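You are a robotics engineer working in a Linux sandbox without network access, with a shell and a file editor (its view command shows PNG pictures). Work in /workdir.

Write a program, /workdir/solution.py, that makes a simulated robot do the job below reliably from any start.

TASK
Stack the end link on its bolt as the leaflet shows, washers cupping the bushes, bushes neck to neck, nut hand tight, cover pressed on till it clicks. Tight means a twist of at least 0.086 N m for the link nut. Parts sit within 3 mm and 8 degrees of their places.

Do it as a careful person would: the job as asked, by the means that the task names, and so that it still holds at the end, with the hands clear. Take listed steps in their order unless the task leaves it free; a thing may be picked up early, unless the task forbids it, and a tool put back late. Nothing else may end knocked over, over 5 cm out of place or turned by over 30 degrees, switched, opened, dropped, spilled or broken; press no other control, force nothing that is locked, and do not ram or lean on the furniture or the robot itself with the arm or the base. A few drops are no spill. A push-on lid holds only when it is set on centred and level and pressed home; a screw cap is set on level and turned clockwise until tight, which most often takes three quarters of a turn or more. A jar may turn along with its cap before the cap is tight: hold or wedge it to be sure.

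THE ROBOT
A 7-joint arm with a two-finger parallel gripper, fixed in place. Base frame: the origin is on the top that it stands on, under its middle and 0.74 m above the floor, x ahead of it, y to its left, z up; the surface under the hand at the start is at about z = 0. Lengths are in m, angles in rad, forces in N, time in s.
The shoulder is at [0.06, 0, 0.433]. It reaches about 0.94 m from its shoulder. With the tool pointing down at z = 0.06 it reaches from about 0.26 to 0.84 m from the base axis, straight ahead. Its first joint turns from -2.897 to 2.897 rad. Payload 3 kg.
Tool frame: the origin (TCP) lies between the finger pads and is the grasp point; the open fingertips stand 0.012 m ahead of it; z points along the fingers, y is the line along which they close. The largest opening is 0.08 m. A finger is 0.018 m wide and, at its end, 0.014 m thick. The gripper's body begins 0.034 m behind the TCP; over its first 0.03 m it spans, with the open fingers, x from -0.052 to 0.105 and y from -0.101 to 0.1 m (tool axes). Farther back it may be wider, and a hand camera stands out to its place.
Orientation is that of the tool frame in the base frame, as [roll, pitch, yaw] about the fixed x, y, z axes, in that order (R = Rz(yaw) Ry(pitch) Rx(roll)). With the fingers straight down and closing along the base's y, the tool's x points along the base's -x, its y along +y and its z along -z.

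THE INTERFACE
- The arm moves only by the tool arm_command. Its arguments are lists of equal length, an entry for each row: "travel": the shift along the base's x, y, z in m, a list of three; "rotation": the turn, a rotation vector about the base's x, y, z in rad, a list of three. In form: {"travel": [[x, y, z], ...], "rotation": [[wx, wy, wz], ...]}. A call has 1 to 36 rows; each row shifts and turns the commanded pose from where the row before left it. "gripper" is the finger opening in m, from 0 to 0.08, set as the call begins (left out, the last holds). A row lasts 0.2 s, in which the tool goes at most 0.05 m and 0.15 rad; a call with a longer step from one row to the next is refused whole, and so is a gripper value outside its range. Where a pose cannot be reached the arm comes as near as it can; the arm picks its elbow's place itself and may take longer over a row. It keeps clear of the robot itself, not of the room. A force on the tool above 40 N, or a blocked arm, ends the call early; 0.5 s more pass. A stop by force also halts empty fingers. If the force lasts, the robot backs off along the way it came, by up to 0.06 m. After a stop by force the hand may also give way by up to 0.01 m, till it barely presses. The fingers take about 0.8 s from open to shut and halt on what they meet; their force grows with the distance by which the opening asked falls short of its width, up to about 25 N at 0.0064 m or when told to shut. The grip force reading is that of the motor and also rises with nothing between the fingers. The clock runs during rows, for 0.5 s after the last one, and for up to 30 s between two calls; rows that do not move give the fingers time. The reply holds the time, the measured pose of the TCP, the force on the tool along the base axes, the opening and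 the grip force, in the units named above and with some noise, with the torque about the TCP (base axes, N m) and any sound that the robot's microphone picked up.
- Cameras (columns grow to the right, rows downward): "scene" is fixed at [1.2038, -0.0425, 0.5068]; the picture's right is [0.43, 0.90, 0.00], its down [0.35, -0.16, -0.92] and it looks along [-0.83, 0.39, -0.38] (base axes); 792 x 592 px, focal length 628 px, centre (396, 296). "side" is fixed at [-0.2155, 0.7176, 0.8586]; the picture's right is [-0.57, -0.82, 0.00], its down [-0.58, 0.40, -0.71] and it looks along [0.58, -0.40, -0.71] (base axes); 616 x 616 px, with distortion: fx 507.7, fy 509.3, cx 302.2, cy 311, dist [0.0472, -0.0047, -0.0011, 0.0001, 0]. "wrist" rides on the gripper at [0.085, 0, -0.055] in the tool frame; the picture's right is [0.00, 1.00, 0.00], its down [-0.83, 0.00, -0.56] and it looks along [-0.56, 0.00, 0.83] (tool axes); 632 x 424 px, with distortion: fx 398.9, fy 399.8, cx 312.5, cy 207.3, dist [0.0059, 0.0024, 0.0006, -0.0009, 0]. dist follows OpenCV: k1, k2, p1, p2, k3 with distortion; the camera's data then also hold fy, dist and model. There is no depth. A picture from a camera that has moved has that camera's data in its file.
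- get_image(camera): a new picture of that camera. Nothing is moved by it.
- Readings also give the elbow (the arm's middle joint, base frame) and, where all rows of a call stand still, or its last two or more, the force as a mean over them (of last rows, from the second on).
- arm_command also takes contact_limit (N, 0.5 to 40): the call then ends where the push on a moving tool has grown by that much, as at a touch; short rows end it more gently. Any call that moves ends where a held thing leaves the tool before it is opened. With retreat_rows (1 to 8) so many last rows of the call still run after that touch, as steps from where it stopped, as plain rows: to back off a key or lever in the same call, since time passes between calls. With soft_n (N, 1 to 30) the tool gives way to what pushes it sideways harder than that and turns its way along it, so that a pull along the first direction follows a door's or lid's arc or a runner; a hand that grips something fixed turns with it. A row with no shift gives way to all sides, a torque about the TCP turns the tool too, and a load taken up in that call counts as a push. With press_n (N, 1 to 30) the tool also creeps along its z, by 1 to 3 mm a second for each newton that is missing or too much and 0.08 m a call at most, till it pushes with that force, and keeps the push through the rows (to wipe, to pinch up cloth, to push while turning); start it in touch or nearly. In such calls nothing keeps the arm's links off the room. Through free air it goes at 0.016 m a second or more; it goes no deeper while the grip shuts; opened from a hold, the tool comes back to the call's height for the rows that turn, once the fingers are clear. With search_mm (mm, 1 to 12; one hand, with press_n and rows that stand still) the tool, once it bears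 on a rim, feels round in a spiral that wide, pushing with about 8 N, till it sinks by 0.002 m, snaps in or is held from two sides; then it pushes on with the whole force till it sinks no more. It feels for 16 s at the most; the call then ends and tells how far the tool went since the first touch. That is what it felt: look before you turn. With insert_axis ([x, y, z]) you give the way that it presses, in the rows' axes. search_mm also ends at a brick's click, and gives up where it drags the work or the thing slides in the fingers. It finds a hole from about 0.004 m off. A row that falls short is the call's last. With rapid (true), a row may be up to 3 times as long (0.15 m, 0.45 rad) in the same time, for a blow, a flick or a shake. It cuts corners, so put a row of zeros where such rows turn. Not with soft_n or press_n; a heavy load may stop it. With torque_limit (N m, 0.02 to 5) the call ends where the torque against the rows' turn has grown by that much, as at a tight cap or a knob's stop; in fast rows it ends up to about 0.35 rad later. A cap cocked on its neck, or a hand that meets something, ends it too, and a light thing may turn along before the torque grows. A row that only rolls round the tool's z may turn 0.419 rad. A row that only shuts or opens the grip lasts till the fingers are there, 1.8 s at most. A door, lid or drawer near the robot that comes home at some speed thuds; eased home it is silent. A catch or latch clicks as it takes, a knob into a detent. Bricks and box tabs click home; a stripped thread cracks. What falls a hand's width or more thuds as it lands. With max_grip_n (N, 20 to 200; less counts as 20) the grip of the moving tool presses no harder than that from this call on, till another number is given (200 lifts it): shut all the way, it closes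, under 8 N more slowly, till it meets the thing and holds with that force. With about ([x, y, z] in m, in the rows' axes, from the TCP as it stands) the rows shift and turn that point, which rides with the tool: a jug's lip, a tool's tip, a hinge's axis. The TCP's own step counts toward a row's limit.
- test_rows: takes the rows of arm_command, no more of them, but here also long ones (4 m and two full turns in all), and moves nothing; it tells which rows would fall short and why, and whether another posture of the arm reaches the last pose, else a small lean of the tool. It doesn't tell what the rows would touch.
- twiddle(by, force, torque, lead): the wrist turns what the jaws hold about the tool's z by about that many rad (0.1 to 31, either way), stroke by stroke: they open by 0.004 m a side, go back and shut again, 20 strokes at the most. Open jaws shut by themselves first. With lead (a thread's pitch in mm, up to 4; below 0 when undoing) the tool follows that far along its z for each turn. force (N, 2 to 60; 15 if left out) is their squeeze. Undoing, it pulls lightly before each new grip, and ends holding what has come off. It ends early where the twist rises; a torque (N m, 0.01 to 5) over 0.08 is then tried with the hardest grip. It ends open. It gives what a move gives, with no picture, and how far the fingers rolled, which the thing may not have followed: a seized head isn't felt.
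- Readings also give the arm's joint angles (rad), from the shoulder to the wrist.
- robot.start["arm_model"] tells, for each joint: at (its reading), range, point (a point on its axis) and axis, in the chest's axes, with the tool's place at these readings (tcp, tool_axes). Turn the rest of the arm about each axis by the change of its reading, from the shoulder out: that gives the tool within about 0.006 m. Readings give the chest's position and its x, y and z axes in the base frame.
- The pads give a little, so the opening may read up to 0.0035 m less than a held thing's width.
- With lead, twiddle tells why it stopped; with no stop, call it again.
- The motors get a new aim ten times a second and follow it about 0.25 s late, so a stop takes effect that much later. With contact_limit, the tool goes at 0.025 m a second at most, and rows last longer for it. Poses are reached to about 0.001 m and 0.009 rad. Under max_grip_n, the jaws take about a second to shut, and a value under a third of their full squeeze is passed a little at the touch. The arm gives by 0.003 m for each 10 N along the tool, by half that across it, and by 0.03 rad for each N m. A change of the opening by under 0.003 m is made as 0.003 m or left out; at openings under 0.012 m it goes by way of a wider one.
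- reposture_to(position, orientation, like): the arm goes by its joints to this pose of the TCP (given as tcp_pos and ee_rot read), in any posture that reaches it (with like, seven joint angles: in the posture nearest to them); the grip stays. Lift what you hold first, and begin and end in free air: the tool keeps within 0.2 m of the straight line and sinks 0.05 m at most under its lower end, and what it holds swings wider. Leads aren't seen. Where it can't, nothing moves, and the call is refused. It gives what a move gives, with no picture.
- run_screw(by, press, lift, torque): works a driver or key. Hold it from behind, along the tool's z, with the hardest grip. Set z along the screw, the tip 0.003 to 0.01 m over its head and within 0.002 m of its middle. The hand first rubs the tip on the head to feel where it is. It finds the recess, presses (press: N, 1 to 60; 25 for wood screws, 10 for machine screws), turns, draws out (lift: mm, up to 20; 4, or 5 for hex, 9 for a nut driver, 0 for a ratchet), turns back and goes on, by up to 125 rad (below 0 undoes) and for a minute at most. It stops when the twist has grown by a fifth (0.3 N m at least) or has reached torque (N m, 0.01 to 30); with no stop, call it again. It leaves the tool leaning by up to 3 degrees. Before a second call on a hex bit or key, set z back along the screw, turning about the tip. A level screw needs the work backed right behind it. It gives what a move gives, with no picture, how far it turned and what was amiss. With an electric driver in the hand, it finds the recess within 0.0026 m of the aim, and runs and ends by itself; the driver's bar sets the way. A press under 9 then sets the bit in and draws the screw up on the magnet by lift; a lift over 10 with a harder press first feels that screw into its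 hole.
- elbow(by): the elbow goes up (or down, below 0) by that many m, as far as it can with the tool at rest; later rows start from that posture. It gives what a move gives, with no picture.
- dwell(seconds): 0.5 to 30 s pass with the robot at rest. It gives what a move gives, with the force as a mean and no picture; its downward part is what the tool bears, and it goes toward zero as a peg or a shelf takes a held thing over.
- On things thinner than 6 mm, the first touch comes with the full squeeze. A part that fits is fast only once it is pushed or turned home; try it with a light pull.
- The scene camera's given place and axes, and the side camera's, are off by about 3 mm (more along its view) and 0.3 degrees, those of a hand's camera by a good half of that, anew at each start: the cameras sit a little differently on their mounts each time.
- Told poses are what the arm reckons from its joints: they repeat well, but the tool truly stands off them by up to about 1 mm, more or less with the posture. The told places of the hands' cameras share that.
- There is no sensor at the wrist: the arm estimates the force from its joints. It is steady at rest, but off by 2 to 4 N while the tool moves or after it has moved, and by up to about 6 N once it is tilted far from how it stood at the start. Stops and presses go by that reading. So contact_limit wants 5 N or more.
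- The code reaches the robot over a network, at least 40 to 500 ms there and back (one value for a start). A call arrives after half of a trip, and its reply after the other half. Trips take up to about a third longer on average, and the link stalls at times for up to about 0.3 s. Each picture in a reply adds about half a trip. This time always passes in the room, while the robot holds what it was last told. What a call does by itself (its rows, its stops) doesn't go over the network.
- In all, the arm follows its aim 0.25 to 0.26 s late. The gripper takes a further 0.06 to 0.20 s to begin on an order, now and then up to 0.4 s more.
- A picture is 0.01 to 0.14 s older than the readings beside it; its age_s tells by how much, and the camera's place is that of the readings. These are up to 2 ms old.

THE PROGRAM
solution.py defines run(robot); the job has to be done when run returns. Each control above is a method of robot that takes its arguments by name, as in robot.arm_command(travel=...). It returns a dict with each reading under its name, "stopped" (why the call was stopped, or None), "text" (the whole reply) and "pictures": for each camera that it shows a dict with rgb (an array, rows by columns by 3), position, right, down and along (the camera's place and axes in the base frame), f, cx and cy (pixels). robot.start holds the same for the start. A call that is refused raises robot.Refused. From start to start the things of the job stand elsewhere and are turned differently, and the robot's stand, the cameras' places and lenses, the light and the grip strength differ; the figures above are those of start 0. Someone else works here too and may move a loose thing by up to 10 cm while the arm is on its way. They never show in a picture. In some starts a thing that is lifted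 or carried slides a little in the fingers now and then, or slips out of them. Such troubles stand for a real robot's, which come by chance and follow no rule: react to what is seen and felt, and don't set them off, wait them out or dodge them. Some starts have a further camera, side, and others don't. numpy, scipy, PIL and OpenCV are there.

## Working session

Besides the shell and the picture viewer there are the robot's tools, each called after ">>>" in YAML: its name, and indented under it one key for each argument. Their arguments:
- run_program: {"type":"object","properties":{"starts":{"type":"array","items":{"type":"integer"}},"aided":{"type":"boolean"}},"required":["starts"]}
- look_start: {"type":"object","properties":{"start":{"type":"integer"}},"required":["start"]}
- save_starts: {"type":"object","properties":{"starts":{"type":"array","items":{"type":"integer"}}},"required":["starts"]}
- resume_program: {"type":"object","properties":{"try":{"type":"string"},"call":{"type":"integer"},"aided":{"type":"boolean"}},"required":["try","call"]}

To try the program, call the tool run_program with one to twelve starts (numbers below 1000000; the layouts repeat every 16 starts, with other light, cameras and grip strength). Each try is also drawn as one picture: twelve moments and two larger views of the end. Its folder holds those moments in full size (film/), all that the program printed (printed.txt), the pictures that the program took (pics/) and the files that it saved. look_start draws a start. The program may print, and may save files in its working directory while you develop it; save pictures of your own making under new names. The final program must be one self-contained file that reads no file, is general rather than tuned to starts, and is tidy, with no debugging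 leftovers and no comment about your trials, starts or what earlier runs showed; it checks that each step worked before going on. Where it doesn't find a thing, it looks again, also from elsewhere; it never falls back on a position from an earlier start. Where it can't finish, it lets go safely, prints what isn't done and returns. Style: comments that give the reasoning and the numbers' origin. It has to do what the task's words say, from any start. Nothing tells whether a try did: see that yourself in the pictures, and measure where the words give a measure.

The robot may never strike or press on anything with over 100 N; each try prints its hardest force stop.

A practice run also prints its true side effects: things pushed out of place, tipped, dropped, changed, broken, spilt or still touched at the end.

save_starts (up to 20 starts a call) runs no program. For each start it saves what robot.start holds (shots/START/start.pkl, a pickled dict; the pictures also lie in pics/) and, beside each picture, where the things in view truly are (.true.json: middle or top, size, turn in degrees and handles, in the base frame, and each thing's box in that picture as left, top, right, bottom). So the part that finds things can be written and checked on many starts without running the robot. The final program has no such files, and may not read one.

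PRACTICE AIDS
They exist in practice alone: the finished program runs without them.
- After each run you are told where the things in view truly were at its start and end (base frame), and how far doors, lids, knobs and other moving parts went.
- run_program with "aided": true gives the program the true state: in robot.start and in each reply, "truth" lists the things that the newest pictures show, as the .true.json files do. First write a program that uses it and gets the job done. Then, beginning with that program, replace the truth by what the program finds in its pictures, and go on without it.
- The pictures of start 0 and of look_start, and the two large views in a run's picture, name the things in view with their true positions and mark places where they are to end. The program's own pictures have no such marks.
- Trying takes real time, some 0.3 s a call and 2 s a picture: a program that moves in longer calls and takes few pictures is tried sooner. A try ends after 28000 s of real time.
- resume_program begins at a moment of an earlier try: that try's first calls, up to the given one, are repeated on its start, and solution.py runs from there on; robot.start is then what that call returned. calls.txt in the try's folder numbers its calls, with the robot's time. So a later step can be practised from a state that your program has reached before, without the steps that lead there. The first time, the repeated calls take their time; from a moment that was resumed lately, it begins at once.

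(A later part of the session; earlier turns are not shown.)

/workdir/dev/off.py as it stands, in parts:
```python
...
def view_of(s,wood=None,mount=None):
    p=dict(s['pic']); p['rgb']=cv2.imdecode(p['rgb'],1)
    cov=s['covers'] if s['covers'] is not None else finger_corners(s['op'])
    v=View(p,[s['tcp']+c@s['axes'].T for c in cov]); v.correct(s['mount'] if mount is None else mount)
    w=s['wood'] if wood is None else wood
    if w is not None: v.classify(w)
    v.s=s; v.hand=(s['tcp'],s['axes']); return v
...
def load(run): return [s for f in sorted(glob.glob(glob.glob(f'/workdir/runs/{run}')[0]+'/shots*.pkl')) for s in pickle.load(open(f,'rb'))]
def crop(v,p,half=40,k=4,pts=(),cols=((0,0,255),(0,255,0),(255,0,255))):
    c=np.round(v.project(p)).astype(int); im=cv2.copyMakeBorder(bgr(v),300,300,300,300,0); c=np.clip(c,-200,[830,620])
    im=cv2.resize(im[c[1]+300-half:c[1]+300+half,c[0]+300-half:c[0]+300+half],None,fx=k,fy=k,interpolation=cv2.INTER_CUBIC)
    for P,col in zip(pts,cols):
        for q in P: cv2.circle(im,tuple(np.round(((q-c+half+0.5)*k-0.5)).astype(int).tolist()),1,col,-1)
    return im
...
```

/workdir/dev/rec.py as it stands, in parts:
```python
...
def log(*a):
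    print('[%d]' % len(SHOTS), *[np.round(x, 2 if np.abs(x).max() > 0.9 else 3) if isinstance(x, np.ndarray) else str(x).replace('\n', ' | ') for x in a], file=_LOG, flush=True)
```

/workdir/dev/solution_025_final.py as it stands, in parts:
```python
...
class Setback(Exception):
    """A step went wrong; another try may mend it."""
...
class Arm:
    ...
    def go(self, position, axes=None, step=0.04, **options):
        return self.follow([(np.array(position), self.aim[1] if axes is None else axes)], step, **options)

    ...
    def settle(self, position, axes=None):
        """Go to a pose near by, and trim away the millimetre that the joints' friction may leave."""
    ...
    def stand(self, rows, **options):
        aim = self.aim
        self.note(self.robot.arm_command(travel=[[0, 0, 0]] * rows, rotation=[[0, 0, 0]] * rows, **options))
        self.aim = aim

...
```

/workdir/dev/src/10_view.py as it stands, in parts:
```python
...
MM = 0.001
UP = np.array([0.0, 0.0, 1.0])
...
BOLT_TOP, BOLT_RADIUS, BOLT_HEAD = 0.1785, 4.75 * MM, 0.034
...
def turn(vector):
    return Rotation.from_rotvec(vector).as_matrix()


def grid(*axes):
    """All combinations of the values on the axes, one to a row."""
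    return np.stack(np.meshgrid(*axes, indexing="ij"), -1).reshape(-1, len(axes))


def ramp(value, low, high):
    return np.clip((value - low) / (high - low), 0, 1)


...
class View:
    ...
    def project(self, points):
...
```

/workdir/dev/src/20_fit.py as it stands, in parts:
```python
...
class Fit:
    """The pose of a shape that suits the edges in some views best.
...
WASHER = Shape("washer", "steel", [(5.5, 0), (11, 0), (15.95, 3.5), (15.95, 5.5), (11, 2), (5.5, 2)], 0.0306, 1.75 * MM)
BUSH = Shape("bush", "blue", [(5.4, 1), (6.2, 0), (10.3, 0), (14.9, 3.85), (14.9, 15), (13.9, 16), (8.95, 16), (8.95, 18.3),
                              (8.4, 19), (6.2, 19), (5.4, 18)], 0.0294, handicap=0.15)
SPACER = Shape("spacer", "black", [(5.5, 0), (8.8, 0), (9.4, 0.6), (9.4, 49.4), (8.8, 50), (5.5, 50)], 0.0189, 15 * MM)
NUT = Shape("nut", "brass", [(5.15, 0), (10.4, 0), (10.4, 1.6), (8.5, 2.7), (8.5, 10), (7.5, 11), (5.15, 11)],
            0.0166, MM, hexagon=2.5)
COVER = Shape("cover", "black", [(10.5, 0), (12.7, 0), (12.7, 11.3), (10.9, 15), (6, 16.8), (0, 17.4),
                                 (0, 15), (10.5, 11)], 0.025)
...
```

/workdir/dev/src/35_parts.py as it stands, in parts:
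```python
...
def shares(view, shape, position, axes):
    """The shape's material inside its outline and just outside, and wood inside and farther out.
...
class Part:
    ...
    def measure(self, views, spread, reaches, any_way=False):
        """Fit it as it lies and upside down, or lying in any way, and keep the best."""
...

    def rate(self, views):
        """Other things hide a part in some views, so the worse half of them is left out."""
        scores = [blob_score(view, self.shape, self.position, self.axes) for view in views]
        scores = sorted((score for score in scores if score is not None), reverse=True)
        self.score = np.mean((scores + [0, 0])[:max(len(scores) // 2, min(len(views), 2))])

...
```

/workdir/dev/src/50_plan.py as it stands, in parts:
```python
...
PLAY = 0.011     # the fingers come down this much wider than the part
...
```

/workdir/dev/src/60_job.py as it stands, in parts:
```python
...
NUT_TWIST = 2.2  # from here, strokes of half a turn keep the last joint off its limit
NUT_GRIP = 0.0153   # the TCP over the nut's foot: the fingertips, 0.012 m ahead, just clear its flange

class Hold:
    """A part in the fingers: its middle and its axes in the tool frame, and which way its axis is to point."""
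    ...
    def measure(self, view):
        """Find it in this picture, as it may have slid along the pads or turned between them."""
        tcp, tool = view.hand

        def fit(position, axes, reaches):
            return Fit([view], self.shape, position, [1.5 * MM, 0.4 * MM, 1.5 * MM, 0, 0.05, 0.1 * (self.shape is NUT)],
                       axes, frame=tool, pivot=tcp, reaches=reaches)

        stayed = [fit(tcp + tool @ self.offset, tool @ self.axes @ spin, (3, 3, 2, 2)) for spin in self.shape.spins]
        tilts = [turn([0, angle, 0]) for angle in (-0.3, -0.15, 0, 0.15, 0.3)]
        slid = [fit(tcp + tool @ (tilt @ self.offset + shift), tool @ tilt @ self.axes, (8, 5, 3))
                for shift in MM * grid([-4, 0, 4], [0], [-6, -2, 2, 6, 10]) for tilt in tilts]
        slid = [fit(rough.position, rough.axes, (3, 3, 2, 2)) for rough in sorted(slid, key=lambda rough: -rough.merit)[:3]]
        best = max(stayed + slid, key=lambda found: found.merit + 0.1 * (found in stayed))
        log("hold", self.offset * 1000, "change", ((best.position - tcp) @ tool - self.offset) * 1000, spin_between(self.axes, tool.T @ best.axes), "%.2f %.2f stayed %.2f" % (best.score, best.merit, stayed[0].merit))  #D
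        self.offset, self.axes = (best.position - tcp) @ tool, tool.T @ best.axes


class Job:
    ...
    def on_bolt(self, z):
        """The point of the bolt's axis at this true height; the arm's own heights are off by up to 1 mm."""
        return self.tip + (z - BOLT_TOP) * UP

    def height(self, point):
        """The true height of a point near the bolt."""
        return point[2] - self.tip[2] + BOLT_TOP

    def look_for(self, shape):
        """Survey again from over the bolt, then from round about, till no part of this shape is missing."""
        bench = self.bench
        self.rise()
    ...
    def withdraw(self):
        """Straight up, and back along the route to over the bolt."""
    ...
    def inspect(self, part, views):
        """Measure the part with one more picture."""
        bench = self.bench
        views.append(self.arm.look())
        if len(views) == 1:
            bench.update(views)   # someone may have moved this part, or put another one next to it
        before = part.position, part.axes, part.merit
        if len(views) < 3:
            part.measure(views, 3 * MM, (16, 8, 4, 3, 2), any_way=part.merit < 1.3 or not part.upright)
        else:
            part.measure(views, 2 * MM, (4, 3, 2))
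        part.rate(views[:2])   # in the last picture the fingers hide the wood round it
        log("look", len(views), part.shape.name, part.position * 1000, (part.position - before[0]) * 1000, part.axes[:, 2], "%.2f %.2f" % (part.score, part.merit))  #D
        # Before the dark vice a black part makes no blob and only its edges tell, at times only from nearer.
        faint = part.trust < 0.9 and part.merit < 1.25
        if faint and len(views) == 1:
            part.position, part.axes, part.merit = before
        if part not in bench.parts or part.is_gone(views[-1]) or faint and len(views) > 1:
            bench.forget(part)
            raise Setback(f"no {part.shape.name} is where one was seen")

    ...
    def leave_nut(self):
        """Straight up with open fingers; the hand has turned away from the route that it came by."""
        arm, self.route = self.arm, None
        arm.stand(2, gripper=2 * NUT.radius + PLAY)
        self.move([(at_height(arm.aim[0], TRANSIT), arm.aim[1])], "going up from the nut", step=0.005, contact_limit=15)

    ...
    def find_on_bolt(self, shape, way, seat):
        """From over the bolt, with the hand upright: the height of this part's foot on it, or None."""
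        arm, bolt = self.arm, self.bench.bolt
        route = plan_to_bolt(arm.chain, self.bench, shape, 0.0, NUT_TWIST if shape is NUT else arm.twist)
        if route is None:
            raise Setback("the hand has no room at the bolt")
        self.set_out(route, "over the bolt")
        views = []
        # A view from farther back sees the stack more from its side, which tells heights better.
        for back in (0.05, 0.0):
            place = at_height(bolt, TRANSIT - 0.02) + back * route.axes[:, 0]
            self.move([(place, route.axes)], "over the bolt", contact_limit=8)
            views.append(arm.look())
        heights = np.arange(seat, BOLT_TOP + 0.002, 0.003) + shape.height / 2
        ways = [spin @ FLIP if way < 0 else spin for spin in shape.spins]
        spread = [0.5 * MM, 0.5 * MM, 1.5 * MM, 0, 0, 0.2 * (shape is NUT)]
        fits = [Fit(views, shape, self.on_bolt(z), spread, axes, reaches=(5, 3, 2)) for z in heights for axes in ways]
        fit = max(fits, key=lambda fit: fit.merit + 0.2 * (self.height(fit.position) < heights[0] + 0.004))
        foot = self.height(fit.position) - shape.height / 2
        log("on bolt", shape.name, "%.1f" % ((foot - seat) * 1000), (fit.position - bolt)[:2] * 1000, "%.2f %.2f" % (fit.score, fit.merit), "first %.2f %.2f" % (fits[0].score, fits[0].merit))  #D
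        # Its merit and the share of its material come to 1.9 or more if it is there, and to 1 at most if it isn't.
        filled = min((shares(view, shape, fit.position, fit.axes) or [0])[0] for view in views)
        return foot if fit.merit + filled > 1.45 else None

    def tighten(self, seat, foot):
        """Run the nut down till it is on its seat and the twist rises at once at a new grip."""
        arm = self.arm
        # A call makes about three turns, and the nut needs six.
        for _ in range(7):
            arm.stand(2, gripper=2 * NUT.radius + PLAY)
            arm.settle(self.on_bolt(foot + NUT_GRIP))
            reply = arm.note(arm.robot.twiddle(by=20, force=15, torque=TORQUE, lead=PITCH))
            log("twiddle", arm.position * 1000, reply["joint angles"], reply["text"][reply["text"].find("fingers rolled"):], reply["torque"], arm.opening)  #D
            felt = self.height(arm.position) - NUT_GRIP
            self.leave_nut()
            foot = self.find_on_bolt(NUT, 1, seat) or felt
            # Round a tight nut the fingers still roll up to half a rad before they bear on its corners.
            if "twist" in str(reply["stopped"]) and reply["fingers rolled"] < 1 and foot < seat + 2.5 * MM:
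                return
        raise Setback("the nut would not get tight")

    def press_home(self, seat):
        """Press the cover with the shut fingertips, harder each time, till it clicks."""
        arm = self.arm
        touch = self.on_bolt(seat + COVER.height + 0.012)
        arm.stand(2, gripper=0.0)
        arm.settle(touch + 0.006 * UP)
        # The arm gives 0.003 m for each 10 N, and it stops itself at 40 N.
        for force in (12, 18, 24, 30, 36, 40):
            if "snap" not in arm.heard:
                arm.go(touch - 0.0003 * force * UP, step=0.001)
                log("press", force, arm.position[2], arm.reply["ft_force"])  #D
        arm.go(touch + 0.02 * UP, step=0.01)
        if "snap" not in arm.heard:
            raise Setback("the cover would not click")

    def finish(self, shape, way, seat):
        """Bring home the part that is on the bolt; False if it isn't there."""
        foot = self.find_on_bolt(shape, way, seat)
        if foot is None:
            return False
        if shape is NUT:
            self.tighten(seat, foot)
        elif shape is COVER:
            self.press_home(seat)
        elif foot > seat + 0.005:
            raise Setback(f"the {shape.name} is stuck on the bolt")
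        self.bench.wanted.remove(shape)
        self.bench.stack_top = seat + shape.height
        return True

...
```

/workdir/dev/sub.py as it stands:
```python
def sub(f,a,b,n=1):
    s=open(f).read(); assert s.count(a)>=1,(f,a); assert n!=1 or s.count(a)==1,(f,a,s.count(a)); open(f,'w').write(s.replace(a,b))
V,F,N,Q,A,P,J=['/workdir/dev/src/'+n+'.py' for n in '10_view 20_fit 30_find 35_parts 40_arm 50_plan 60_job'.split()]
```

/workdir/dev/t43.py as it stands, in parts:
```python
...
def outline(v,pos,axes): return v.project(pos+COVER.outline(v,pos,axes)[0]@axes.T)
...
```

```bash
cd /workdir; cat > dev/t49.py <<'E'
exec(open('/workdir/dev/off.py').read())
SH={s.name:s for s in (WASHER,BUSH,SPACER,NUT,COVER)}
H=pickle.load(open('/workdir/dev/holds.pkl','rb')); rng=np.random.default_rng(2)
def cands(view,shape,offset,axes):
    tcp,tool=view.hand
    def fit(position, ax, reaches): return Fit([view], shape, position, [1.5 * MM, 0.4 * MM, 1.5 * MM, 0, 0.05, 0], ax, frame=tool, pivot=tcp, reaches=reaches)
    def rec(f): return ((f.position-tcp)@tool,tool.T@f.axes,f.merit,f.score,(shares(view,shape,f.position,f.axes) or [0])[0])
    stayed=fit(tcp+tool@offset,tool@axes,(3,3,2,2))
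    tilts = [turn([0, a, 0]) for a in (-0.3, -0.15, 0, 0.15, 0.3)]
    slid = [fit(tcp + tool @ (tilt @ offset + shift), tool @ tilt @ axes, (8, 5, 3)) for shift in MM * grid([-4, 0, 4], [0], [-6, -2, 2, 6, 10]) for tilt in tilts]
    slid += [fit(tcp + tool @ offset - d*MM*UP, tool @ axes, (8, 5, 3)) for d in range(0,22,3)]
    return dict(start=(offset,axes),tool=tool,stayed=rec(stayed),rough=[rec(f) for f in slid],fine=[rec(fit(r.position,r.axes,(3,3,2,2))) for r in slid])
out=[]
for h in [h for h in H if h['name']==sys.argv[1]]:
    v=view_of(h['shot']); shape=SH[h['name']]; up=UP@v.hand[1]
    runs=[cands(v,shape,h['off'],h['axes'])]
    for k in range(4 if abs(h['lean'])>0.7 else 2):
        t=turn([0,rng.normal()*.03,0]); runs.append(cands(v,shape,t@h['off']+MM*(up*rng.uniform(2,15 if shape is SPACER else 7)+[rng.normal()*.5,0,0]),t@h['axes']))
    out.append((dict(h,shot=None),runs))
pickle.dump(out,open('/workdir/dev/cands_%s.pkl'%sys.argv[1],'wb'))
E
(time python3 dev/t49.py cover) 2>&1 | tail -4 & (time python3 dev/t49.py spacer) 2>&1 | tail -4; wait
cat > dev/t50.py <<'E'
exec(open('/workdir/dev/off.py').read())
SH={s.name:s for s in (WASHER,BUSH,SPACER,NUT,COVER)}
for name in ('cover','spacer'):
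  R=pickle.load(open('/workdir/dev/cands_%s.pkl'%name,'rb')); sh=SH[name]
  for w,pen,cap,extra in [(0,0,0,0),(0,0,0,1),(0,.05,.5,1),(0,.1,.5,0),(0,.1,.5,1),(0,.15,.5,1),(0,.2,.6,1),(1,.1,.5,1),(1,.15,.5,1),(2,.1,.5,1)]:
    e0,e1=[],[]
    for h,runs in R:
        if h['run']=='017_start118' and name=='spacer': continue
        tool=runs[0]['tool']; up=np.sign((tool@h['axes'][:,2])[2])
        foot=lambda c:(tool@(c[0]-up*c[1][:,2]*sh.height/2))*1000
        ref=foot(runs[0]['start'])
        for k,r in enumerate(runs):
            f0=foot(r['start'])
            worth=lambda c:c[2]+w*c[4]-min(pen*np.linalg.norm((foot(c)-f0)[:2]),cap)
            n=83 if extra else 75
            top=sorted(range(n),key=lambda i:-worth(r['rough'][i]))[:3]
            c=max([(worth(r['stayed'])+.1,0,r['stayed'])]+[(worth(r['fine'][i]),i+1,r['fine'][i]) for i in top],key=lambda t:t[:2])[2]
            (e1 if k else e0).append((np.linalg.norm((foot(c)-ref)[:2]),abs((foot(c)-ref)[2])))
    e0,e1=np.array(e0),np.array(e1)
    print(name,(w,pen,cap,extra),'unmoved n',len(e0),'aside >1.5/3/6:',[(e0[:,0]>t).sum().item() for t in (1.5,3,6)],'z>4:',(e0[:,1]>4).sum(),'| slid n',len(e1),[(e1[:,0]>t).sum().item() for t in (1.5,3,6)],'z>4:',(e1[:,1]>4).sum())
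E
python3 dev/t50.py
```

```text
real	4m34.597s
user	4m28.176s
sys	0m0.270s

real	4m52.814s
user	4m45.809s
sys	0m0.163s
cover (0, 0, 0, 0) unmoved n 32 aside >1.5/3/6: [1, 1, 0] z>4: 0 | slid n 74 [4, 4, 0] z>4: 4
cover (0, 0, 0, 1) unmoved n 32 aside >1.5/3/6: [1, 1, 0] z>4: 0 | slid n 74 [4, 4, 0] z>4: 4
cover (0, 0.05, 0.5, 1) unmoved n 32 aside >1.5/3/6: [0, 0, 0] z>4: 0 | slid n 74 [1, 0, 0] z>4: 1
cover (0, 0.1, 0.5, 0) unmoved n 32 aside >1.5/3/6: [0, 0, 0] z>4: 0 | slid n 74 [0, 0, 0] z>4: 0
cover (0, 0.1, 0.5, 1) unmoved n 32 aside >1.5/3/6: [0, 0, 0] z>4: 0 | slid n 74 [0, 0, 0] z>4: 0
cover (0, 0.15, 0.5, 1) unmoved n 32 aside >1.5/3/6: [0, 0, 0] z>4: 0 | slid n 74 [0, 0, 0] z>4: 0
cover (0, 0.2, 0.6, 1) unmoved n 32 aside >1.5/3/6: [0, 0, 0] z>4: 0 | slid n 74 [0, 0, 0] z>4: 0
cover (1, 0.1, 0.5, 1) unmoved n 32 aside >1.5/3/6: [0, 0, 0] z>4: 0 | slid n 74 [0, 0, 0] z>4: 0
cover (1, 0.15, 0.5, 1) unmoved n 32 aside >1.5/3/6: [0, 0, 0] z>4: 0 | slid n 74 [0, 0, 0] z>4: 0
cover (2, 0.1, 0.5, 1) unmoved n 32 aside >1.5/3/6: [0, 0, 0] z>4: 0 | slid n 74 [0, 0, 0] z>4: 0
spacer (0, 0, 0, 0) unmoved n 33 aside >1.5/3/6: [6, 3, 2] z>4: 2 | slid n 66 [22, 8, 1] z>4: 6
spacer (0, 0, 0, 1) unmoved n 33 aside >1.5/3/6: [6, 3, 2] z>4: 2 | slid n 66 [16, 4, 0] z>4: 2
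spacer (0, 0.05, 0.5, 1) unmoved n 33 aside >1.5/3/6: [2, 0, 0] z>4: 0 | slid n 66 [13, 1, 0] z>4: 1
spacer (0, 0.1, 0.5, 0) unmoved n 33 aside >1.5/3/6: [0, 0, 0] z>4: 0 | slid n 66 [12, 0, 0] z>4: 3
spacer (0, 0.1, 0.5, 1) unmoved n 33 aside >1.5/3/6: [0, 0, 0] z>4: 0 | slid n 66 [12, 0, 0] z>4: 3
spacer (0, 0.15, 0.5, 1) unmoved n 33 aside >1.5/3/6: [0, 0, 0] z>4: 0 | slid n 66 [11, 0, 0] z>4: 3
spacer (0, 0.2, 0.6, 1) unmoved n 33 aside >1.5/3/6: [0, 0, 0] z>4: 0 | slid n 66 [12, 0, 0] z>4: 4
spacer (1, 0.1, 0.5, 1) unmoved n 33 aside >1.5/3/6: [0, 0, 0] z>4: 0 | slid n 66 [13, 0, 0] z>4: 2
spacer (1, 0.15, 0.5, 1) unmoved n 33 aside >1.5/3/6: [0, 0, 0] z>4: 0 | slid n 66 [11, 0, 0] z>4: 2
spacer (2, 0.1, 0.5, 1) unmoved n 33 aside >1.5/3/6: [0, 0, 0] z>4: 0 | slid n 66 [13, 0, 0] z>4: 2
```

```bash
cd /workdir; cat > dev/t51.py <<'E'
import glob,re,numpy as np
np.set_printoptions(precision=2,suppress=True)
def nums(s): return np.array([float(x) for x in re.findall(r'-?\d+\.?\d*',s)])
for f in sorted(glob.glob('/workdir/runs/0[12]*/log.txt')):
    run=f.split('/')[-2]
    if int(run[:3])<14: continue
    L=open(f).read().splitlines()
    for i,l in enumerate(L):
        m=re.search(r'\] plan (\w+)',l)
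        if m: cur=m.group(1)
        if '] gripped' in l: lev=float(l.split('level')[1].split()[0]); k=0
        if '] hold' in l:
            k+=1; n=nums(l.split('hold')[1])
            if len(n)>=12 and n[10]-n[11]>0.3:
                tip=[x for x in L[i:i+6] if '] tip' in x]
                print(run,cur,'try',k,'lev',lev,'off',n[:3],'d',n[3:6],'tilt %.2f'%n[7],'merit',n[10],n[11],tip[0].split('tip')[1].split(']')[0].split()[-1] if tip else None)
E
python3 dev/t51.py
```

```text
014_start80 bush try 1 lev 0.2 off [1.5  0.   7.07] d [ 0.3   0.01 -1.34] tilt -0.00 merit 2.04 0.53 -12.98
014_start80 washer try 1 lev -0.0 off [ 0.5  -0.    5.21] d [-0.49  0.2  -1.19] tilt -0.01 merit 1.7 0.48 -12.17
014_start88 bush try 1 lev 0.45 off [ 3.61 -0.    7.57] d [0.82 0.   1.02] tilt 0.02 merit 1.73 0.9 -12.86
014_start89 washer try 1 lev -0.0 off [-0.11 -0.    1.5 ] d [1.46 0.02 0.11] tilt -0.01 merit 1.76 0.96 -0.838
014_start90 washer try 1 lev -0.0 off [-0.31  0.    2.07] d [-2.06 -0.03  0.14] tilt -0.01 merit 1.58 0.81 -12.78
014_start90 washer try 1 lev -0.1 off [-0.33 -0.    4.22] d [ 1.41 -0.04 -4.29] tilt 0.07 merit 1.76 0.57 -13.15
016_start114 bush try 1 lev 0.0 off [ 1.21 -0.    6.47] d [ 0.63 -0.13 -1.45] tilt 0.00 merit 2.22 0.9 -13.03
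016_start117 bush try 2 lev -0.0 off [ 0.56 -0.18  5.47] d [-0.41  0.09 -1.07] tilt 0.03 merit 1.86 0.28 -1.3
016_start117 nut try 1 lev 0.3 off [8.4  0.   7.34] d [ 1.84 -0.36  0.05] tilt -0.00 merit 1.94 0.78 -0.374
016_start119 cover try 1 lev -0.9 off [-7.31 -0.    6.18] d [ 3.44 -0.07 -2.7 ] tilt -0.01 merit 1.59 0.74 -6.69
016_start124 washer try 1 lev -0.0 off [ 0.21 -0.    1.64] d [-1.97 -0.58 -0.14] tilt 0.01 merit 2.4 0.4 -12.74
016_start125 bush try 1 lev -0.0 off [0.32 0.   6.55] d [-0.33  0.25 -0.86] tilt 0.00 merit 2.09 0.58 -13.18
016_start126 bush try 1 lev -0.1 off [-0.56  0.    5.7 ] d [ 0.14  0.25 -1.26] tilt -0.00 merit 1.66 0.9 -12.16
016_start127 washer try 1 lev -0.01 off [0.23 0.   2.12] d [-0.65 -0.07  5.3 ] tilt 0.00 merit 2.5 0.19 -12.37
016_start127 bush try 1 lev -0.0 off [ 0.37 -0.    5.04] d [-0.05  0.15  1.07] tilt 0.01 merit 2.29 1.31 -13.31
017_start118 spacer try 1 lev -0.0 off [-0.11 -0.   14.96] d [-2.02 -0.02 10.45] tilt 0.04 merit 0.87 0.47 -11.83
017_start118 nut try 1 lev -0.09 off [-1.3  -0.    9.52] d [ 0.25 -0.21  1.92] tilt -0.01 merit 1.57 0.75 -1.84
017_start128 washer try 1 lev -0.0 off [-0.23 -0.    3.71] d [1.15 0.42 0.32] tilt 0.00 merit 1.87 0.54 -12.61
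017_start129 bush try 1 lev 0.4 off [3.61 0.   8.42] d [ 1.36 -0.43  2.38] tilt -0.02 merit 2.34 0.67 -12.77
017_start132 bush try 1 lev -0.0 off [ 0.19 -0.    4.73] d [0.7  0.02 0.92] tilt 0.00 merit 2.16 0.7 -13.16
017_start133 nut try 1 lev -0.4 off [-4.9   0.   11.24] d [0.86 0.22 0.79] tilt -0.02 merit 1.8 0.78 -1.98
017_start134 nut try 1 lev -0.1 off [-0.78 -0.   10.46] d [-0.04  0.31  1.26] tilt -0.01 merit 1.85 0.56 -1.7
017_start142 spacer try 2 lev 0.3 off [ 5.44  0.26 16.59] d [-2.19 -0.23 -1.39] tilt -0.13 merit 1.3 0.95 -13.64
018_start126 bush try 1 lev 0.0 off [0.   0.   5.16] d [-1.13  0.15 -0.25] tilt 0.00 merit 1.75 0.37 -12.64
018_start144 washer try 1 lev -0.0 off [-0.1  0.   2.4] d [ 0.46  0.52 -1.8 ] tilt 0.00 merit 1.75 0.58 -13.27
018_start144 washer try 2 lev -0.0 off [0.59 0.03 3.89] d [-0.57 -0.14 -0.46] tilt 0.34 merit 2.21 0.54 -12.41
018_start146 washer try 1 lev -0.0 off [ 0.09 -0.    1.19] d [-0.06 -0.28  1.7 ] tilt -0.01 merit 2.53 0.82 -12.74
018_start147 cover try 2 lev -0.8 off [-2.12 -0.21  5.57] d [-2.67  0.19  0.15] tilt 0.34 merit 1.16 0.64 -6.07
018_start151 bush try 1 lev -0.01 off [ 0.25 -0.    5.29] d [0.64 0.07 0.98] tilt -0.00 merit 1.99 0.56 -12.73
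018_start151 nut try 1 lev 0.1 off [ 1.65  0.   10.8 ] d [-0.54 -0.02  1.92] tilt 0.00 merit 2.21 1.22 -2.03
018_start153 washer try 1 lev 0.0 off [0.5  0.   4.26] d [0.39 0.24 0.8 ] tilt -0.00 merit 1.88 0.59 -12.75
026_start191 washer try 1 lev -0.0 off [-0.1  -0.    2.24] d [-1.57 -0.34  3.06] tilt -0.00 merit 2.43 0.49 -12.74
026_start191 spacer try 1 lev 0.2 off [ 3.02  0.   14.44] d [-1.22 -0.22 -0.23] tilt 0.05 merit 1.86 1.1 -12.17
026_start194 bush try 1 lev 0.0 off [ 0.63 -0.    6.29] d [ 0.02 -0.01 11.15] tilt -0.01 merit 2.18 0.74 -12.62
026_start195 washer try 1 lev 0.0 off [-0.15 -0.    1.12] d [-0.8   0.03  1.65] tilt -0.02 merit 1.67 0.59 -12.63
026_start195 bush try 1 lev -0.0 off [-0.32  0.    5.41] d [0.88 0.2  0.92] tilt 0.00 merit 1.98 0.82 -12.82
026_start195 nut try 1 lev -0.0 off [-0.17 -0.    9.87] d [-0.58  0.28  2.93] tilt 0.00 merit 1.83 0.81 -1.59
026_start195 cover try 1 lev -0.8 off [-7.56 -0.    7.35] d [-2.29 -0.18  7.25] tilt 0.15 merit 1.06 0.68 -8.98
026_start199 nut try 1 lev -0.1 off [-1.41 -0.   10.95] d [ 0.74 -0.1   0.74] tilt -0.00 merit 1.61 0.76 -2.24
026_start201 spacer try 1 lev -0.0 off [ 0.22  0.   15.87] d [-3.03 -0.01 -4.42] tilt -0.17 merit 0.98 0.54 3.14
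026_start201 spacer try 2 lev -0.0 off [-2.81 -0.01 11.45] d [ 1.95 -0.15  2.93] tilt 0.22 merit 1.08 0.77 -13.03
026_start201 nut try 1 lev 0.2 off [ 2.1   0.   11.13] d [-0.02  0.04  2.91] tilt 0.01 merit 2.38 0.46 -1.76
```

```bash
cd /workdir; sed -i 's/for w,pen,cap,extra in \[.*\]:/for w,pen,cap,extra in [(0,.1,.2,1),(0,.1,.3,1),(0,.08,.3,1),(0,.1,.4,1)]:/' dev/t50.py; python3 dev/t50.py; cat > dev/t52.py <<'E'
exec(open('/workdir/dev/off.py').read())
import re
D=pickle.load(open('/workdir/dev/covers.pkl','rb'))
def nums(s): return np.array([float(x) for x in re.findall(r'-?\d+\.?\d*',s)])
ims=[]
for run,d in D.items():
    sh=[s for s in d['shots'].values() if s['tag']=='find_on_bolt'][:2]
    views=[view_of(s) for s in sh]
    c=nums(d['cal'].split('calibration')[1])[:3]*MM; tip=c+BOLT_TOP/2*UP
    on=lambda z: tip+(z-BOLT_TOP)*UP
    hs=np.arange(.170,BOLT_TOP+.002,.003)+COVER.height/2
    tight=max((Fit(views,COVER,on(z),[.5*MM,.5*MM,1.5*MM,0,0,0],reaches=(5,3,2)) for z in hs),key=lambda f:f.merit)
    loose=max((Fit(views,COVER,on(z),[2*MM,2*MM,1.5*MM,.15,.15,0],reaches=(10,5,3,2)) for z in hs),key=lambda f:f.merit)
    fill=lambda f:min((shares(v,COVER,f.position,f.axes) or [0])[0] for v in views)
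    foot=lambda f:(f.position-f.axes[:,2]*COVER.height/2-on(.170))*1000
    print(run,'tight',foot(tight).round(1),'%.2f %.2f'%(tight.merit,fill(tight)),'loose',foot(loose).round(1),loose.axes[:2,2].round(2),'%.2f %.2f'%(loose.merit,fill(loose)))
    if run[-3:] in ('195','201','192'):
        for v in views: ims.append(np.uint8(255*(crop(v,loose.position,half=50,k=4,pts=[v.project(loose.position+COVER.outline(v,loose.position,loose.axes)[0]@loose.axes.T)])/255.)**.6))
cv2.imwrite('/workdir/dev/o.png',np.vstack([np.hstack(ims[0::2]),np.hstack(ims[1::2])]))
E
python3 dev/t52.py
```

```text
cover (0, 0.1, 0.2, 1) unmoved n 32 aside >1.5/3/6: [0, 0, 0] z>4: 0 | slid n 74 [1, 1, 0] z>4: 1
cover (0, 0.1, 0.3, 1) unmoved n 32 aside >1.5/3/6: [0, 0, 0] z>4: 0 | slid n 74 [0, 0, 0] z>4: 0
cover (0, 0.08, 0.3, 1) unmoved n 32 aside >1.5/3/6: [0, 0, 0] z>4: 0 | slid n 74 [0, 0, 0] z>4: 0
cover (0, 0.1, 0.4, 1) unmoved n 32 aside >1.5/3/6: [0, 0, 0] z>4: 0 | slid n 74 [0, 0, 0] z>4: 0
spacer (0, 0.1, 0.2, 1) unmoved n 33 aside >1.5/3/6: [1, 0, 0] z>4: 0 | slid n 66 [15, 1, 0] z>4: 2
spacer (0, 0.1, 0.3, 1) unmoved n 33 aside >1.5/3/6: [0, 0, 0] z>4: 0 | slid n 66 [14, 1, 0] z>4: 2
spacer (0, 0.08, 0.3, 1) unmoved n 33 aside >1.5/3/6: [0, 0, 0] z>4: 0 | slid n 66 [14, 1, 0] z>4: 2
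spacer (0, 0.1, 0.4, 1) unmoved n 33 aside >1.5/3/6: [0, 0, 0] z>4: 0 | slid n 66 [12, 0, 0] z>4: 3
014_start80 tight [-0.2 -0.4  0.7] 1.03 1.00 loose [-0.3 -0.4  1.4] [ 0.01 -0.09] 0.78 1.00
014_start83 tight [-0.3  0.8  1.2] 1.78 1.00 loose [-0.3  1.   1.3] [ 0. -0.] 1.80 1.00
014_start84 tight [ 0.1 -0.4  0.9] 1.52 0.95 loose [ 0.1 -0.5  0.9] [-0.  0.] 1.53 0.95
014_start88 tight [-0.5 -0.   0.6] 1.28 1.00 loose [-0.8  0.   0.8] [-0.   -0.01] 1.27 1.00
014_start91 tight [0.3 0.3 0.4] 1.35 0.91 loose [0.3 0.5 0.2] [ 0.   -0.01] 1.35 0.91
016_start114 tight [ 0.  -0.2  1.2] 1.26 0.98 loose [0.1 0.  1. ] [ 0.   -0.01] 1.28 0.98
016_start117 tight [0.3 0.3 0.8] 1.25 0.99 loose [0.4 0.7 0.5] [-0.   -0.02] 1.27 0.99
016_start119 tight [0.1 0.3 0.5] 1.61 0.97 loose [0.1 0.4 0.4] [-0.01  0.  ] 1.64 0.97
016_start124 tight [-0.   0.   1.1] 1.24 0.96 loose [-0.1  0.   1.1] [ 0.01 -0.01] 1.24 0.96
016_start125 tight [-0.1 -0.2  1.1] 0.94 1.00 loose [-0.  -0.7  1.7] [-0.01 -0.  ] 0.91 1.00
017_start118 tight [ 0.1 -0.2  0.8] 1.12 1.00 loose [ 0.2 -0.2  0.7] [ 0. -0.] 1.14 1.00
017_start127 tight [0.2 0.7 0.8] 1.41 0.88 loose [0.1 0.9 0.5] [0. 0.] 1.45 0.88
017_start128 tight [ 0.1 -0.5  0.9] 1.04 1.00 loose [ 0.1 -0.4  0.9] [-0.01 -0.01] 1.04 1.00
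017_start129 tight [-0.1  0.4  0.5] 1.51 0.92 loose [-0.1  0.5  0.4] [0. 0.] 1.53 0.91
017_start132 tight [ 0.1 -1.   1. ] 1.50 0.97 loose [ 0.1 -1.3  1.2] [0.   0.01] 1.57 0.97
017_start133 tight [ 0.1 -0.1  1.3] 1.02 0.97 loose [ 0.2 -0.1  1.3] [-0. -0.] 1.04 0.97
017_start134 tight [ 0.1 -0.5  1. ] 1.12 1.00 loose [ 0.5 -0.6  0.7] [-0.02  0.01] 1.11 1.00
017_start142 tight [-0.1 -0.1  0.4] 1.24 1.00 loose [-0.1 -0.1  0.3] [-0.    0.01] 1.25 1.00
018_start144 tight [-0.2 -0.5  1.4] 1.28 1.00 loose [-0.2 -0.9  2.1] [-0.02 -0.03] 0.95 1.00
018_start145 tight [0.2 0.1 1.1] 1.45 0.91 loose [0.2 0.1 1. ] [0. 0.] 1.46 0.90
018_start146 tight [-0.  -0.   0.9] 1.35 0.98 loose [-0.1 -0.   0.9] [ 0. -0.] 1.35 0.98
018_start147 tight [0.1 0.1 0.1] 1.66 0.97 loose [0.1 0.2 0.1] [-0.01  0.  ] 1.67 0.97
018_start148 tight [ 0.5 -0.4  0.9] 1.38 0.97 loose [ 0.4 -0.6  1.1] [0.01 0.  ] 1.38 0.97
018_start149 tight [-0.6 -0.8  1.4] 1.04 0.99 loose [-0.7 -1.1  1.8] [0.01 0.  ] 1.04 0.98
018_start151 tight [0.3 0.1 1.3] 1.51 0.98 loose [ 0.3 -0.   1.3] [-0.  0.] 1.52 0.98
018_start153 tight [-0.1  0.1  0.8] 1.22 1.00 loose [-0.1  0.2  0.8] [-0.  0.] 1.21 1.00
018_start158 tight [0.4 0.3 0.8] 1.08 1.00 loose [0.5 0.1 1. ] [0. 0.] 1.08 1.00
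026_start190 tight [-0.   0.  -0.1] 1.37 1.00 loose [-0.   0.  -0.2] [0. 0.] 1.37 1.00
026_start191 tight [0.6 0.  0.9] 1.33 0.89 loose [0.6 0.1 0.8] [ 0.01 -0.  ] 1.33 0.89
026_start192 tight [-0.1  0.2  0.8] 0.93 1.00 loose [-0.3  1.1  8. ] [-0.03 -0.76] 0.92 0.99
026_start193 tight [-0.1  0.4  0.6] 1.45 0.93 loose [-0.   0.6  0.4] [-0.  0.] 1.47 0.93
026_start194 tight [-0.2 -0.5  1. ] 1.47 0.97 loose [-0.3 -0.6  1.1] [ 0.01 -0.  ] 1.48 0.97
026_start195 tight [-0.1  0.   4.2] 0.42 1.00 loose [-0.1  0.9  4. ] [ 0.01 -0.29] 1.65 1.00
026_start197 tight [0.4 0.2 0.6] 1.06 0.92 loose [0.4 0.4 0.3] [0.   0.01] 1.07 0.92
026_start199 tight [ 0.3 -0.7  1.5] 1.50 0.98 loose [ 0.5 -0.9  1.8] [-0. -0.] 1.52 0.98
026_start201 tight [-0.4  0.1  1.1] 0.89 1.00 loose [-0.3  0.2  1.3] [-0.02 -0.04] 0.88 1.00
026_start206 tight [ 0.4 -0.2  1.1] 1.22 0.92 loose [ 0.4 -0.4  1.2] [-0.    0.01] 1.22 0.92
```

View /workdir/dev/o.png

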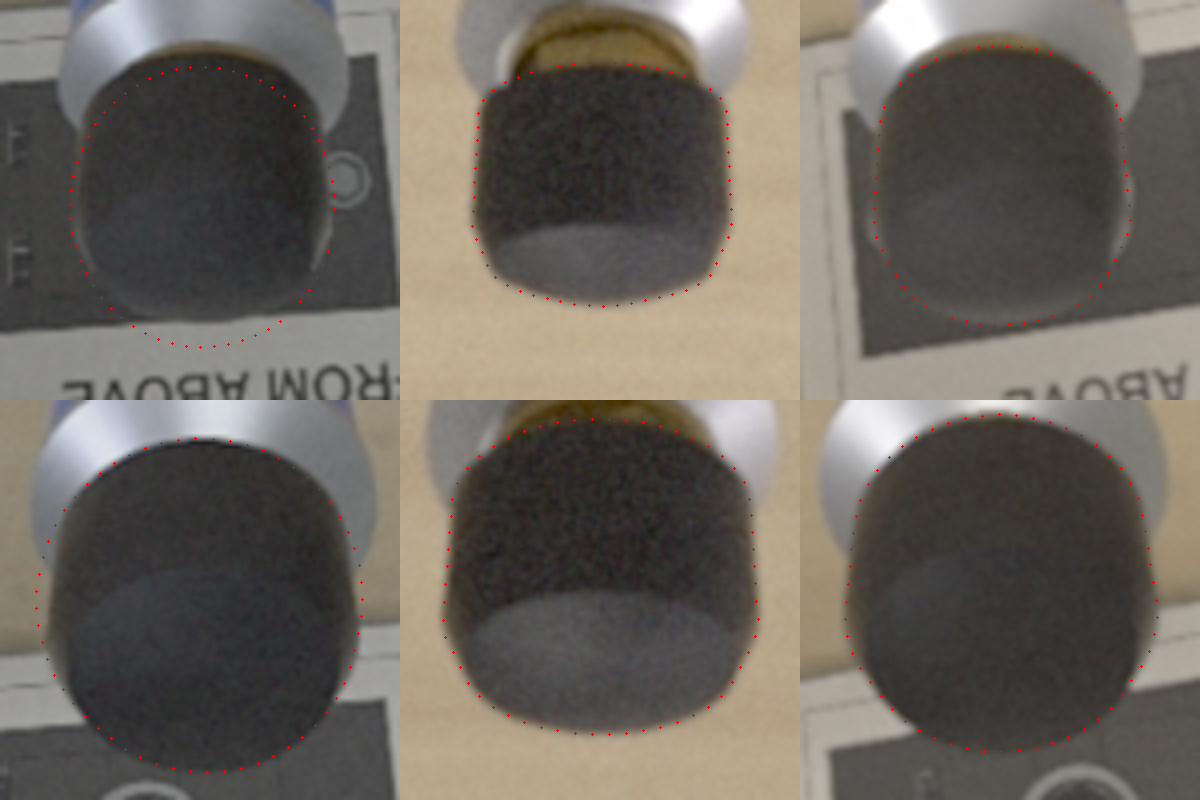

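```bash
cd /workdir; cp -r dev/src dev/src_v5; cat dev/sub.py; cat dev/build.sh; grep -h "\] press" runs/0{16,17,18,26}*/log.txt | awk '{print $3}' | sort -n | uniq -c; grep -h "\] reply" runs/0{15,16,17,18,24,26}*/log.txt | sed -E 's/^[^]]*\][^]]*\] //' | awk '{print $1,$2}' | sort | uniq -c | sort -rn | head
cat > dev/p1.py <<'E'
exec(open('/workdir/dev/sub.py').read())
sub(Q,'''    def rate(self, views):
        """Other things''','''    def rest_on_table(self, views):
        """A glossy rim mirrors the wood, so a black part may seem smaller, and lower than the table lets it be."""
        sunk = -np.min(self.position[2] + self.shape.corners @ self.axes[2])
        if sunk > 1.5 * MM:   # more than the arm's own heights are off
            self.position = Fit(views, self.shape, self.position + sunk * UP, [2 * MM, 2 * MM, 0, 0, 0, 0],
                                self.axes, reaches=(4, 3, 2)).position

    def rate(self, views):
        """Other things''')
sub(J,'''            part.measure(views, 2 * MM, (4, 3, 2))
''','''            part.measure(views, 2 * MM, (4, 3, 2))
            part.rest_on_table(views)
''')
sub(J,'''        stayed = [fit(tcp + tool @ self.offset, tool @ self.axes @ spin, (3, 3, 2, 2)) for spin in self.shape.spins]
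        tilts = [turn([0, angle, 0]) for angle in (-0.3, -0.15, 0, 0.15, 0.3)]
        slid = [fit(tcp + tool @ (tilt @ self.offset + shift), tool @ tilt @ self.axes, (8, 5, 3))
                for shift in MM * grid([-4, 0, 4], [0], [-6, -2, 2, 6, 10]) for tilt in tilts]
        slid = [fit(rough.position, rough.axes, (3, 3, 2, 2)) for rough in sorted(slid, key=lambda rough: -rough.merit)[:3]]
        best = max(stayed + slid, key=lambda found: found.merit + 0.1 * (found in stayed))
''','''        def worth(found):
            # A part slides with its weight, so a fit that has its foot off to one side has to be clearly better.
            moved = found.position - self.way * found.axes[:, 2] * self.shape.height / 2 - (tcp + tool @ self.foot)
            return found.merit - 0.3 * ramp(np.linalg.norm(moved[:2]), 0, 3 * MM)

        stayed = [fit(tcp + tool @ self.offset, tool @ self.axes @ spin, (3, 3, 2, 2)) for spin in self.shape.spins]
        tilts = [turn([0, angle, 0]) for angle in (-0.3, -0.15, 0, 0.15, 0.3)]
        slid = [fit(tcp + tool @ (tilt @ self.offset + shift), tool @ tilt @ self.axes, (8, 5, 3))
                for shift in MM * grid([-4, 0, 4], [0], [-6, -2, 2, 6, 10]) for tilt in tilts]
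        slid += [fit(tcp + tool @ self.offset - drop * MM * UP, tool @ self.axes, (8, 5, 3)) for drop in range(0, 22, 3)]
        slid = [fit(rough.position, rough.axes, (3, 3, 2, 2)) for rough in sorted(slid, key=worth)[-3:]]
        best = max(stayed + slid, key=lambda found: worth(found) + 0.1 * (found in stayed))
''')
sub(J,"NUT_GRIP = 0.0153   # the TCP over the nut's foot: the fingertips, 0.012 m ahead, just clear its flange",
      "NUT_GRIP = 0.016  # the TCP over the nut's foot: the fingertips, 0.012 m ahead, clear its flange by 1.3 mm")
sub(J,'''        return point[2] - self.tip[2] + BOLT_TOP
''','''        return point[2] - self.tip[2] + BOLT_TOP

    def foot_height(self, fit):
        return self.height(fit.position) - fit.shape.height / 2
''')
sub(J,'''the height of this part's foot on it, or None."""''','''the fit of this part on it, or None."""''')
sub(J,'''        foot = self.height(fit.position) - shape.height / 2
        log("on bolt", shape.name, "%.1f" % ((foot - seat) * 1000),''','''        if shape is COVER:   # it may have caught on the nut's corners and sit askew
            askew = [Fit(views, shape, self.on_bolt(z), [2 * MM, 2 * MM, 1.5 * MM, 0.15, 0.15, 0]) for z in heights]
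            fit = max([fit] + askew, key=lambda fit: fit.merit - 0.3 * (fit in askew))
        log("on bolt", shape.name, "%.1f" % ((self.foot_height(fit) - seat) * 1000), fit.axes[:2, 2],''')
sub(J,"        return foot if fit.merit + filled > 1.45 else None","        return fit if fit.merit + filled > 1.45 else None")
sub(J,'''            felt = self.height(arm.position) - NUT_GRIP
            self.leave_nut()
            foot = self.find_on_bolt(NUT, 1, seat) or felt
''','''            felt = self.height(arm.position) - NUT_GRIP
            self.leave_nut()
            fit = self.find_on_bolt(NUT, 1, seat)
            foot = self.foot_height(fit) if fit else felt
''')
sub(J,'''    def press_home(self, seat):''','''    def lift_cover(self, fit):
        """Take the cover off the nut again. The fingertips stay level with its foot, over the top washer."""
        arm = self.arm
        arm.stand(2, gripper=COVER.span + PLAY)
        arm.settle(fit.position + 0.003 * UP)
        self.hold = Hold(fit, 1, arm)
        arm.stand(2, gripper=0.0)
        self.withdraw()

    def press_home(self, seat):''')
sub(J,'''        foot = self.find_on_bolt(shape, way, seat)
        if foot is None:
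            return False
        if shape is NUT:
            self.tighten(seat, foot)
        elif shape is COVER:
            self.press_home(seat)
        elif foot''','''        fit = self.find_on_bolt(shape, way, seat)
        if fit is None:
            return False
        foot = self.foot_height(fit)
        if shape is NUT:
            self.tighten(seat, foot)
        elif shape is COVER:
            # It clicks only if it is pressed level and centred; then it rests 1.2 mm over its seat.
            if "snap" not in self.arm.heard and (fit.axes[2, 2] < np.cos(0.1) or foot > seat + 0.004):
                self.lift_cover(fit)
                raise Setback("the cover would not sit level")
            self.press_home(seat)
        elif foot''')
E
python3 dev/p1.py; dev/build.sh final; python3 dev/lint.py
```

```text
def sub(f,a,b,n=1):
    s=open(f).read(); assert s.count(a)>=1,(f,a); assert n!=1 or s.count(a)==1,(f,a,s.count(a)); open(f,'w').write(s.replace(a,b))
V,F,N,Q,A,P,J=['/workdir/dev/src/'+n+'.py' for n in '10_view 20_fit 30_find 35_parts 40_arm 50_plan 60_job'.split()]
#!/bin/bash
cd /workdir
if [ "$1" = final ]; then cat dev/src/*.py | grep -v '#D$' > solution.py; else cat dev/src/*.py $1 dev/rec.py > solution.py; fi
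python3 -m py_compile solution.py
     30 12
     29 18
     23 24
     12 30
      5 36
    295 None stopped
    154 thud None
    100 None the
     30 snap None
     17 thud, thud
     13 thud stopped
      3 thud, thud,
      1 snap stopped
undefined []
unused []
attrs never read set()
lines 1624 {120: 17, 130: 0, 140: 0, 150: 0}
101         red, green, blue = cv2.split(np.log(self.smooth + 4))
```

```bash
cd /workdir; for f in runs/0{14,16,17,18,26}*/log.txt; do grep -E "\] press|snap" $f | sed -E 's/^\[[0-9]+\] //' | awk -v r=$(basename $(dirname $f)) '/press/{gsub(/[][,]/,""); s=s sprintf(" %s:%.1f/%s",$2,$3*1000,$6)} /snap/{s=s " SNAP"} END{if(s)print r,s}'; done
```

```text
014_start80  12:200.8/16.8 SNAP 18:199.7/20.3
014_start81  12:200.7/13.8 18:200.6/17.9 24:200.5/22.5 SNAP 30:199.3/26.9
014_start83  12:200.2/12.8 SNAP 18:199.4/14.1
014_start84  12:201.1/11.7 18:201.0/16.4 24:200.8/20.9 SNAP 30:199.9/23.1
014_start88  12:200.2/14.2 18:200.0/20.1 SNAP 24:199.1/20.2
014_start89  12:200.8/12.8 18:200.7/17.6 24:200.5/19.8 SNAP 30:199.6/22.6
014_start90  12:200.5/10.7 18:200.4/15.4 24:200.3/17.6 SNAP 30:199.1/19.3
014_start91  12:200.4/14.3 18:200.3/19.4 24:200.2/24.3 SNAP 30:199.3/25.1
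016_start114  12:200.1/23.3 SNAP 18:199.3/29.8
016_start117  12:200.5/9.8 18:200.4/13.9 SNAP 24:199.3/17.3
016_start119  12:200.0/13.7 SNAP 18:199.1/16.2
016_start124  12:200.2/11.7 18:200.1/16.2 SNAP 24:199.1/19.2
016_start125  12:200.1/14.7 18:200.1/17.4 24:200.0/22.5 SNAP 30:198.8/26.6
017_start118  12:200.4/11.8 18:200.3/16.8 SNAP 24:199.2/21.7
017_start127  12:200.3/10.5 18:200.2/15.5 SNAP 24:199.3/19.7
017_start128  12:200.6/11.9 18:200.6/14.0 SNAP 24:199.5/18.6
017_start129  12:200.3/9.8 18:200.1/13.9 SNAP 24:199.2/18.8
017_start132  12:200.6/10.9 18:200.5/15.6 24:200.4/20.4 SNAP 30:199.4/23.0
017_start133  12:200.4/11.9 18:200.3/14.1 24:200.2/18.8 SNAP 30:199.3/21.2
017_start134  12:200.3/11.5 SNAP 18:199.2/15.4
017_start142  12:200.2/11.5 18:200.1/16.7 24:199.9/21.1 SNAP 30:199.2/25.8
018_start144  12:200.3/10.9 18:200.3/15.9 24:200.2/20.7 30:200.1/23.0 SNAP 36:198.9/26.7
018_start145  12:200.3/11.6 18:200.2/16.4 24:200.1/20.7 30:200.0/23.2 SNAP 36:199.1/25.6
018_start146  SNAP 12:199.1/14.6
018_start147  12:200.2/11.3 18:200.1/13.7 SNAP 24:199.1/16.5
018_start148  12:200.5/8.1 18:200.4/12.8 24:200.3/15.1 SNAP 30:199.4/18.7
018_start149  12:200.1/12.3 SNAP 18:198.8/13.2
018_start151  12:200.3/16.7 18:200.2/19.2 SNAP 24:199.0/22.0
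018_start153  12:200.2/15.6 18:200.2/18.0 SNAP 24:199.0/20.8
018_start158  12:200.5/12.4 18:200.3/17.6 SNAP 24:199.4/21.0
026_start190  SNAP
026_start191  12:200.7/13.8 SNAP 18:199.7/16.5
026_start192  12:200.1/14.6 18:200.0/16.9 SNAP 24:199.1/20.5
026_start193  12:200.6/10.7 18:200.5/13.0 24:200.3/17.7 SNAP 30:199.4/20.4
026_start194  12:199.8/13.6 SNAP 18:198.8/17.4
026_start197  12:200.2/11.2 18:200.1/15.9 24:200.0/20.8 30:199.8/25.2 SNAP 36:199.3/26.2
026_start199  12:200.2/14.5 18:200.1/19.6 24:200.0/24.5 30:199.9/27.0 SNAP 36:199.0/30.5
026_start201  12:199.9/8.4 18:199.8/13.0 24:199.7/17.8 30:199.6/22.3 SNAP 36:198.8/22.5
026_start206  12:200.3/14.2 18:200.2/19.5 24:200.2/22.3 SNAP 30:199.0/26.0
```

```bash
cd /workdir; cat > dev/p2.py <<'E'
exec(open('/workdir/dev/sub.py').read())
sub(J,'''        # The arm gives 0.003 m for each 10 N, and it stops itself at 40 N.
        for force in (12, 18, 24, 30, 36, 40):
            if "snap" not in arm.heard:
                arm.go(touch - 0.0003 * force * UP, step=0.001)
                log("press", force, arm.position[2], arm.reply["ft_force"])  #D
''','''        # The arm gives, so each step of 1.8 mm adds about 4.5 N; it stops itself at 40 N.
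        for depth in 1.8 * MM * np.arange(2, 11):
            if "snap" in arm.heard or arm.reply["ft_force"][2] > 35 or not arm.go(touch - depth * UP, step=0.001):
                break
            log("press", "%.0f" % (depth / 0.0003), arm.position[2], arm.reply["ft_force"])  #D
''')
E
python3 dev/p2.py; grep calibration runs/026_start195/log.txt; awk '{print}' runs/026_start195/calls.txt | grep -n -E " 11[1-5][0-9]\.[0-9]" | cut -c1-150 | head -40; python3 - <<'E'
exec(open('/workdir/dev/off.py').read())
S=load('026_start195'); print([(i,S[i]['tag'],S[i]['time']) for i in range(125,130)]); print(repr(S[126]['mount'].tolist()),S[126]['wood'].tolist())
E
```

```text
[21] calibration [ 500.09 -259.75   88.94] [ 0.78  0.12  2.85 -3.4  -1.83  1.76] 0.6528404849551529 [ 0.97 -0.39  0.04]
586:586 1110.5 s arm_command
587:587 1111.8 s arm_command
588:588 1112.0 s get_image
589:589 1116.8 s arm_command
590:590 1120.2 s arm_command
591:591 1120.4 s test_rows
592:592 1121.2 s arm_command
593:593 1124.4 s arm_command
594:594 1125.4 s arm_command
595:595 1125.5 s get_image
596:596 1127.9 s arm_command
597:597 1130.3 s arm_command
598:598 1131.5 s arm_command
599:599 1134.4 s arm_command
600:600 1135.4 s arm_command
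601:601 1136.7 s arm_command
602:602 1138.5 s reposture_to
603:603 1138.6 s test_rows
604:604 1139.8 s arm_command
605:605 1143.0 s arm_command
606:606 1145.7 s arm_command
607:607 1145.8 s get_image
608:608 1148.5 s arm_command
609:609 1148.6 s get_image
610:610 1150.2 s arm_command
611:611 1151.0 s arm_command
612:612 1152.3 s arm_command
613:613 1154.2 s reposture_to
614:614 1154.3 s get_image
615:615 1156.5 s reposture_to
616:616 1156.7 s get_image
617:617 1158.7 s reposture_to
618:618 1158.8 s get_image
[(125, 'take', 1111.8), (126, 'line_up', 1125.4), (127, 'find_on_bolt', 1145.7), (128, 'find_on_bolt', 1148.5), (129, 'sweep', 1154.2)]
[0.0007761750448589746, 0.00012462469403733476, 0.0028461391044952425, -0.0033954829952407574, -0.0018255697024181072, 0.00176356253133611] [0.17592477798461914, 0.2942337989807129]
```

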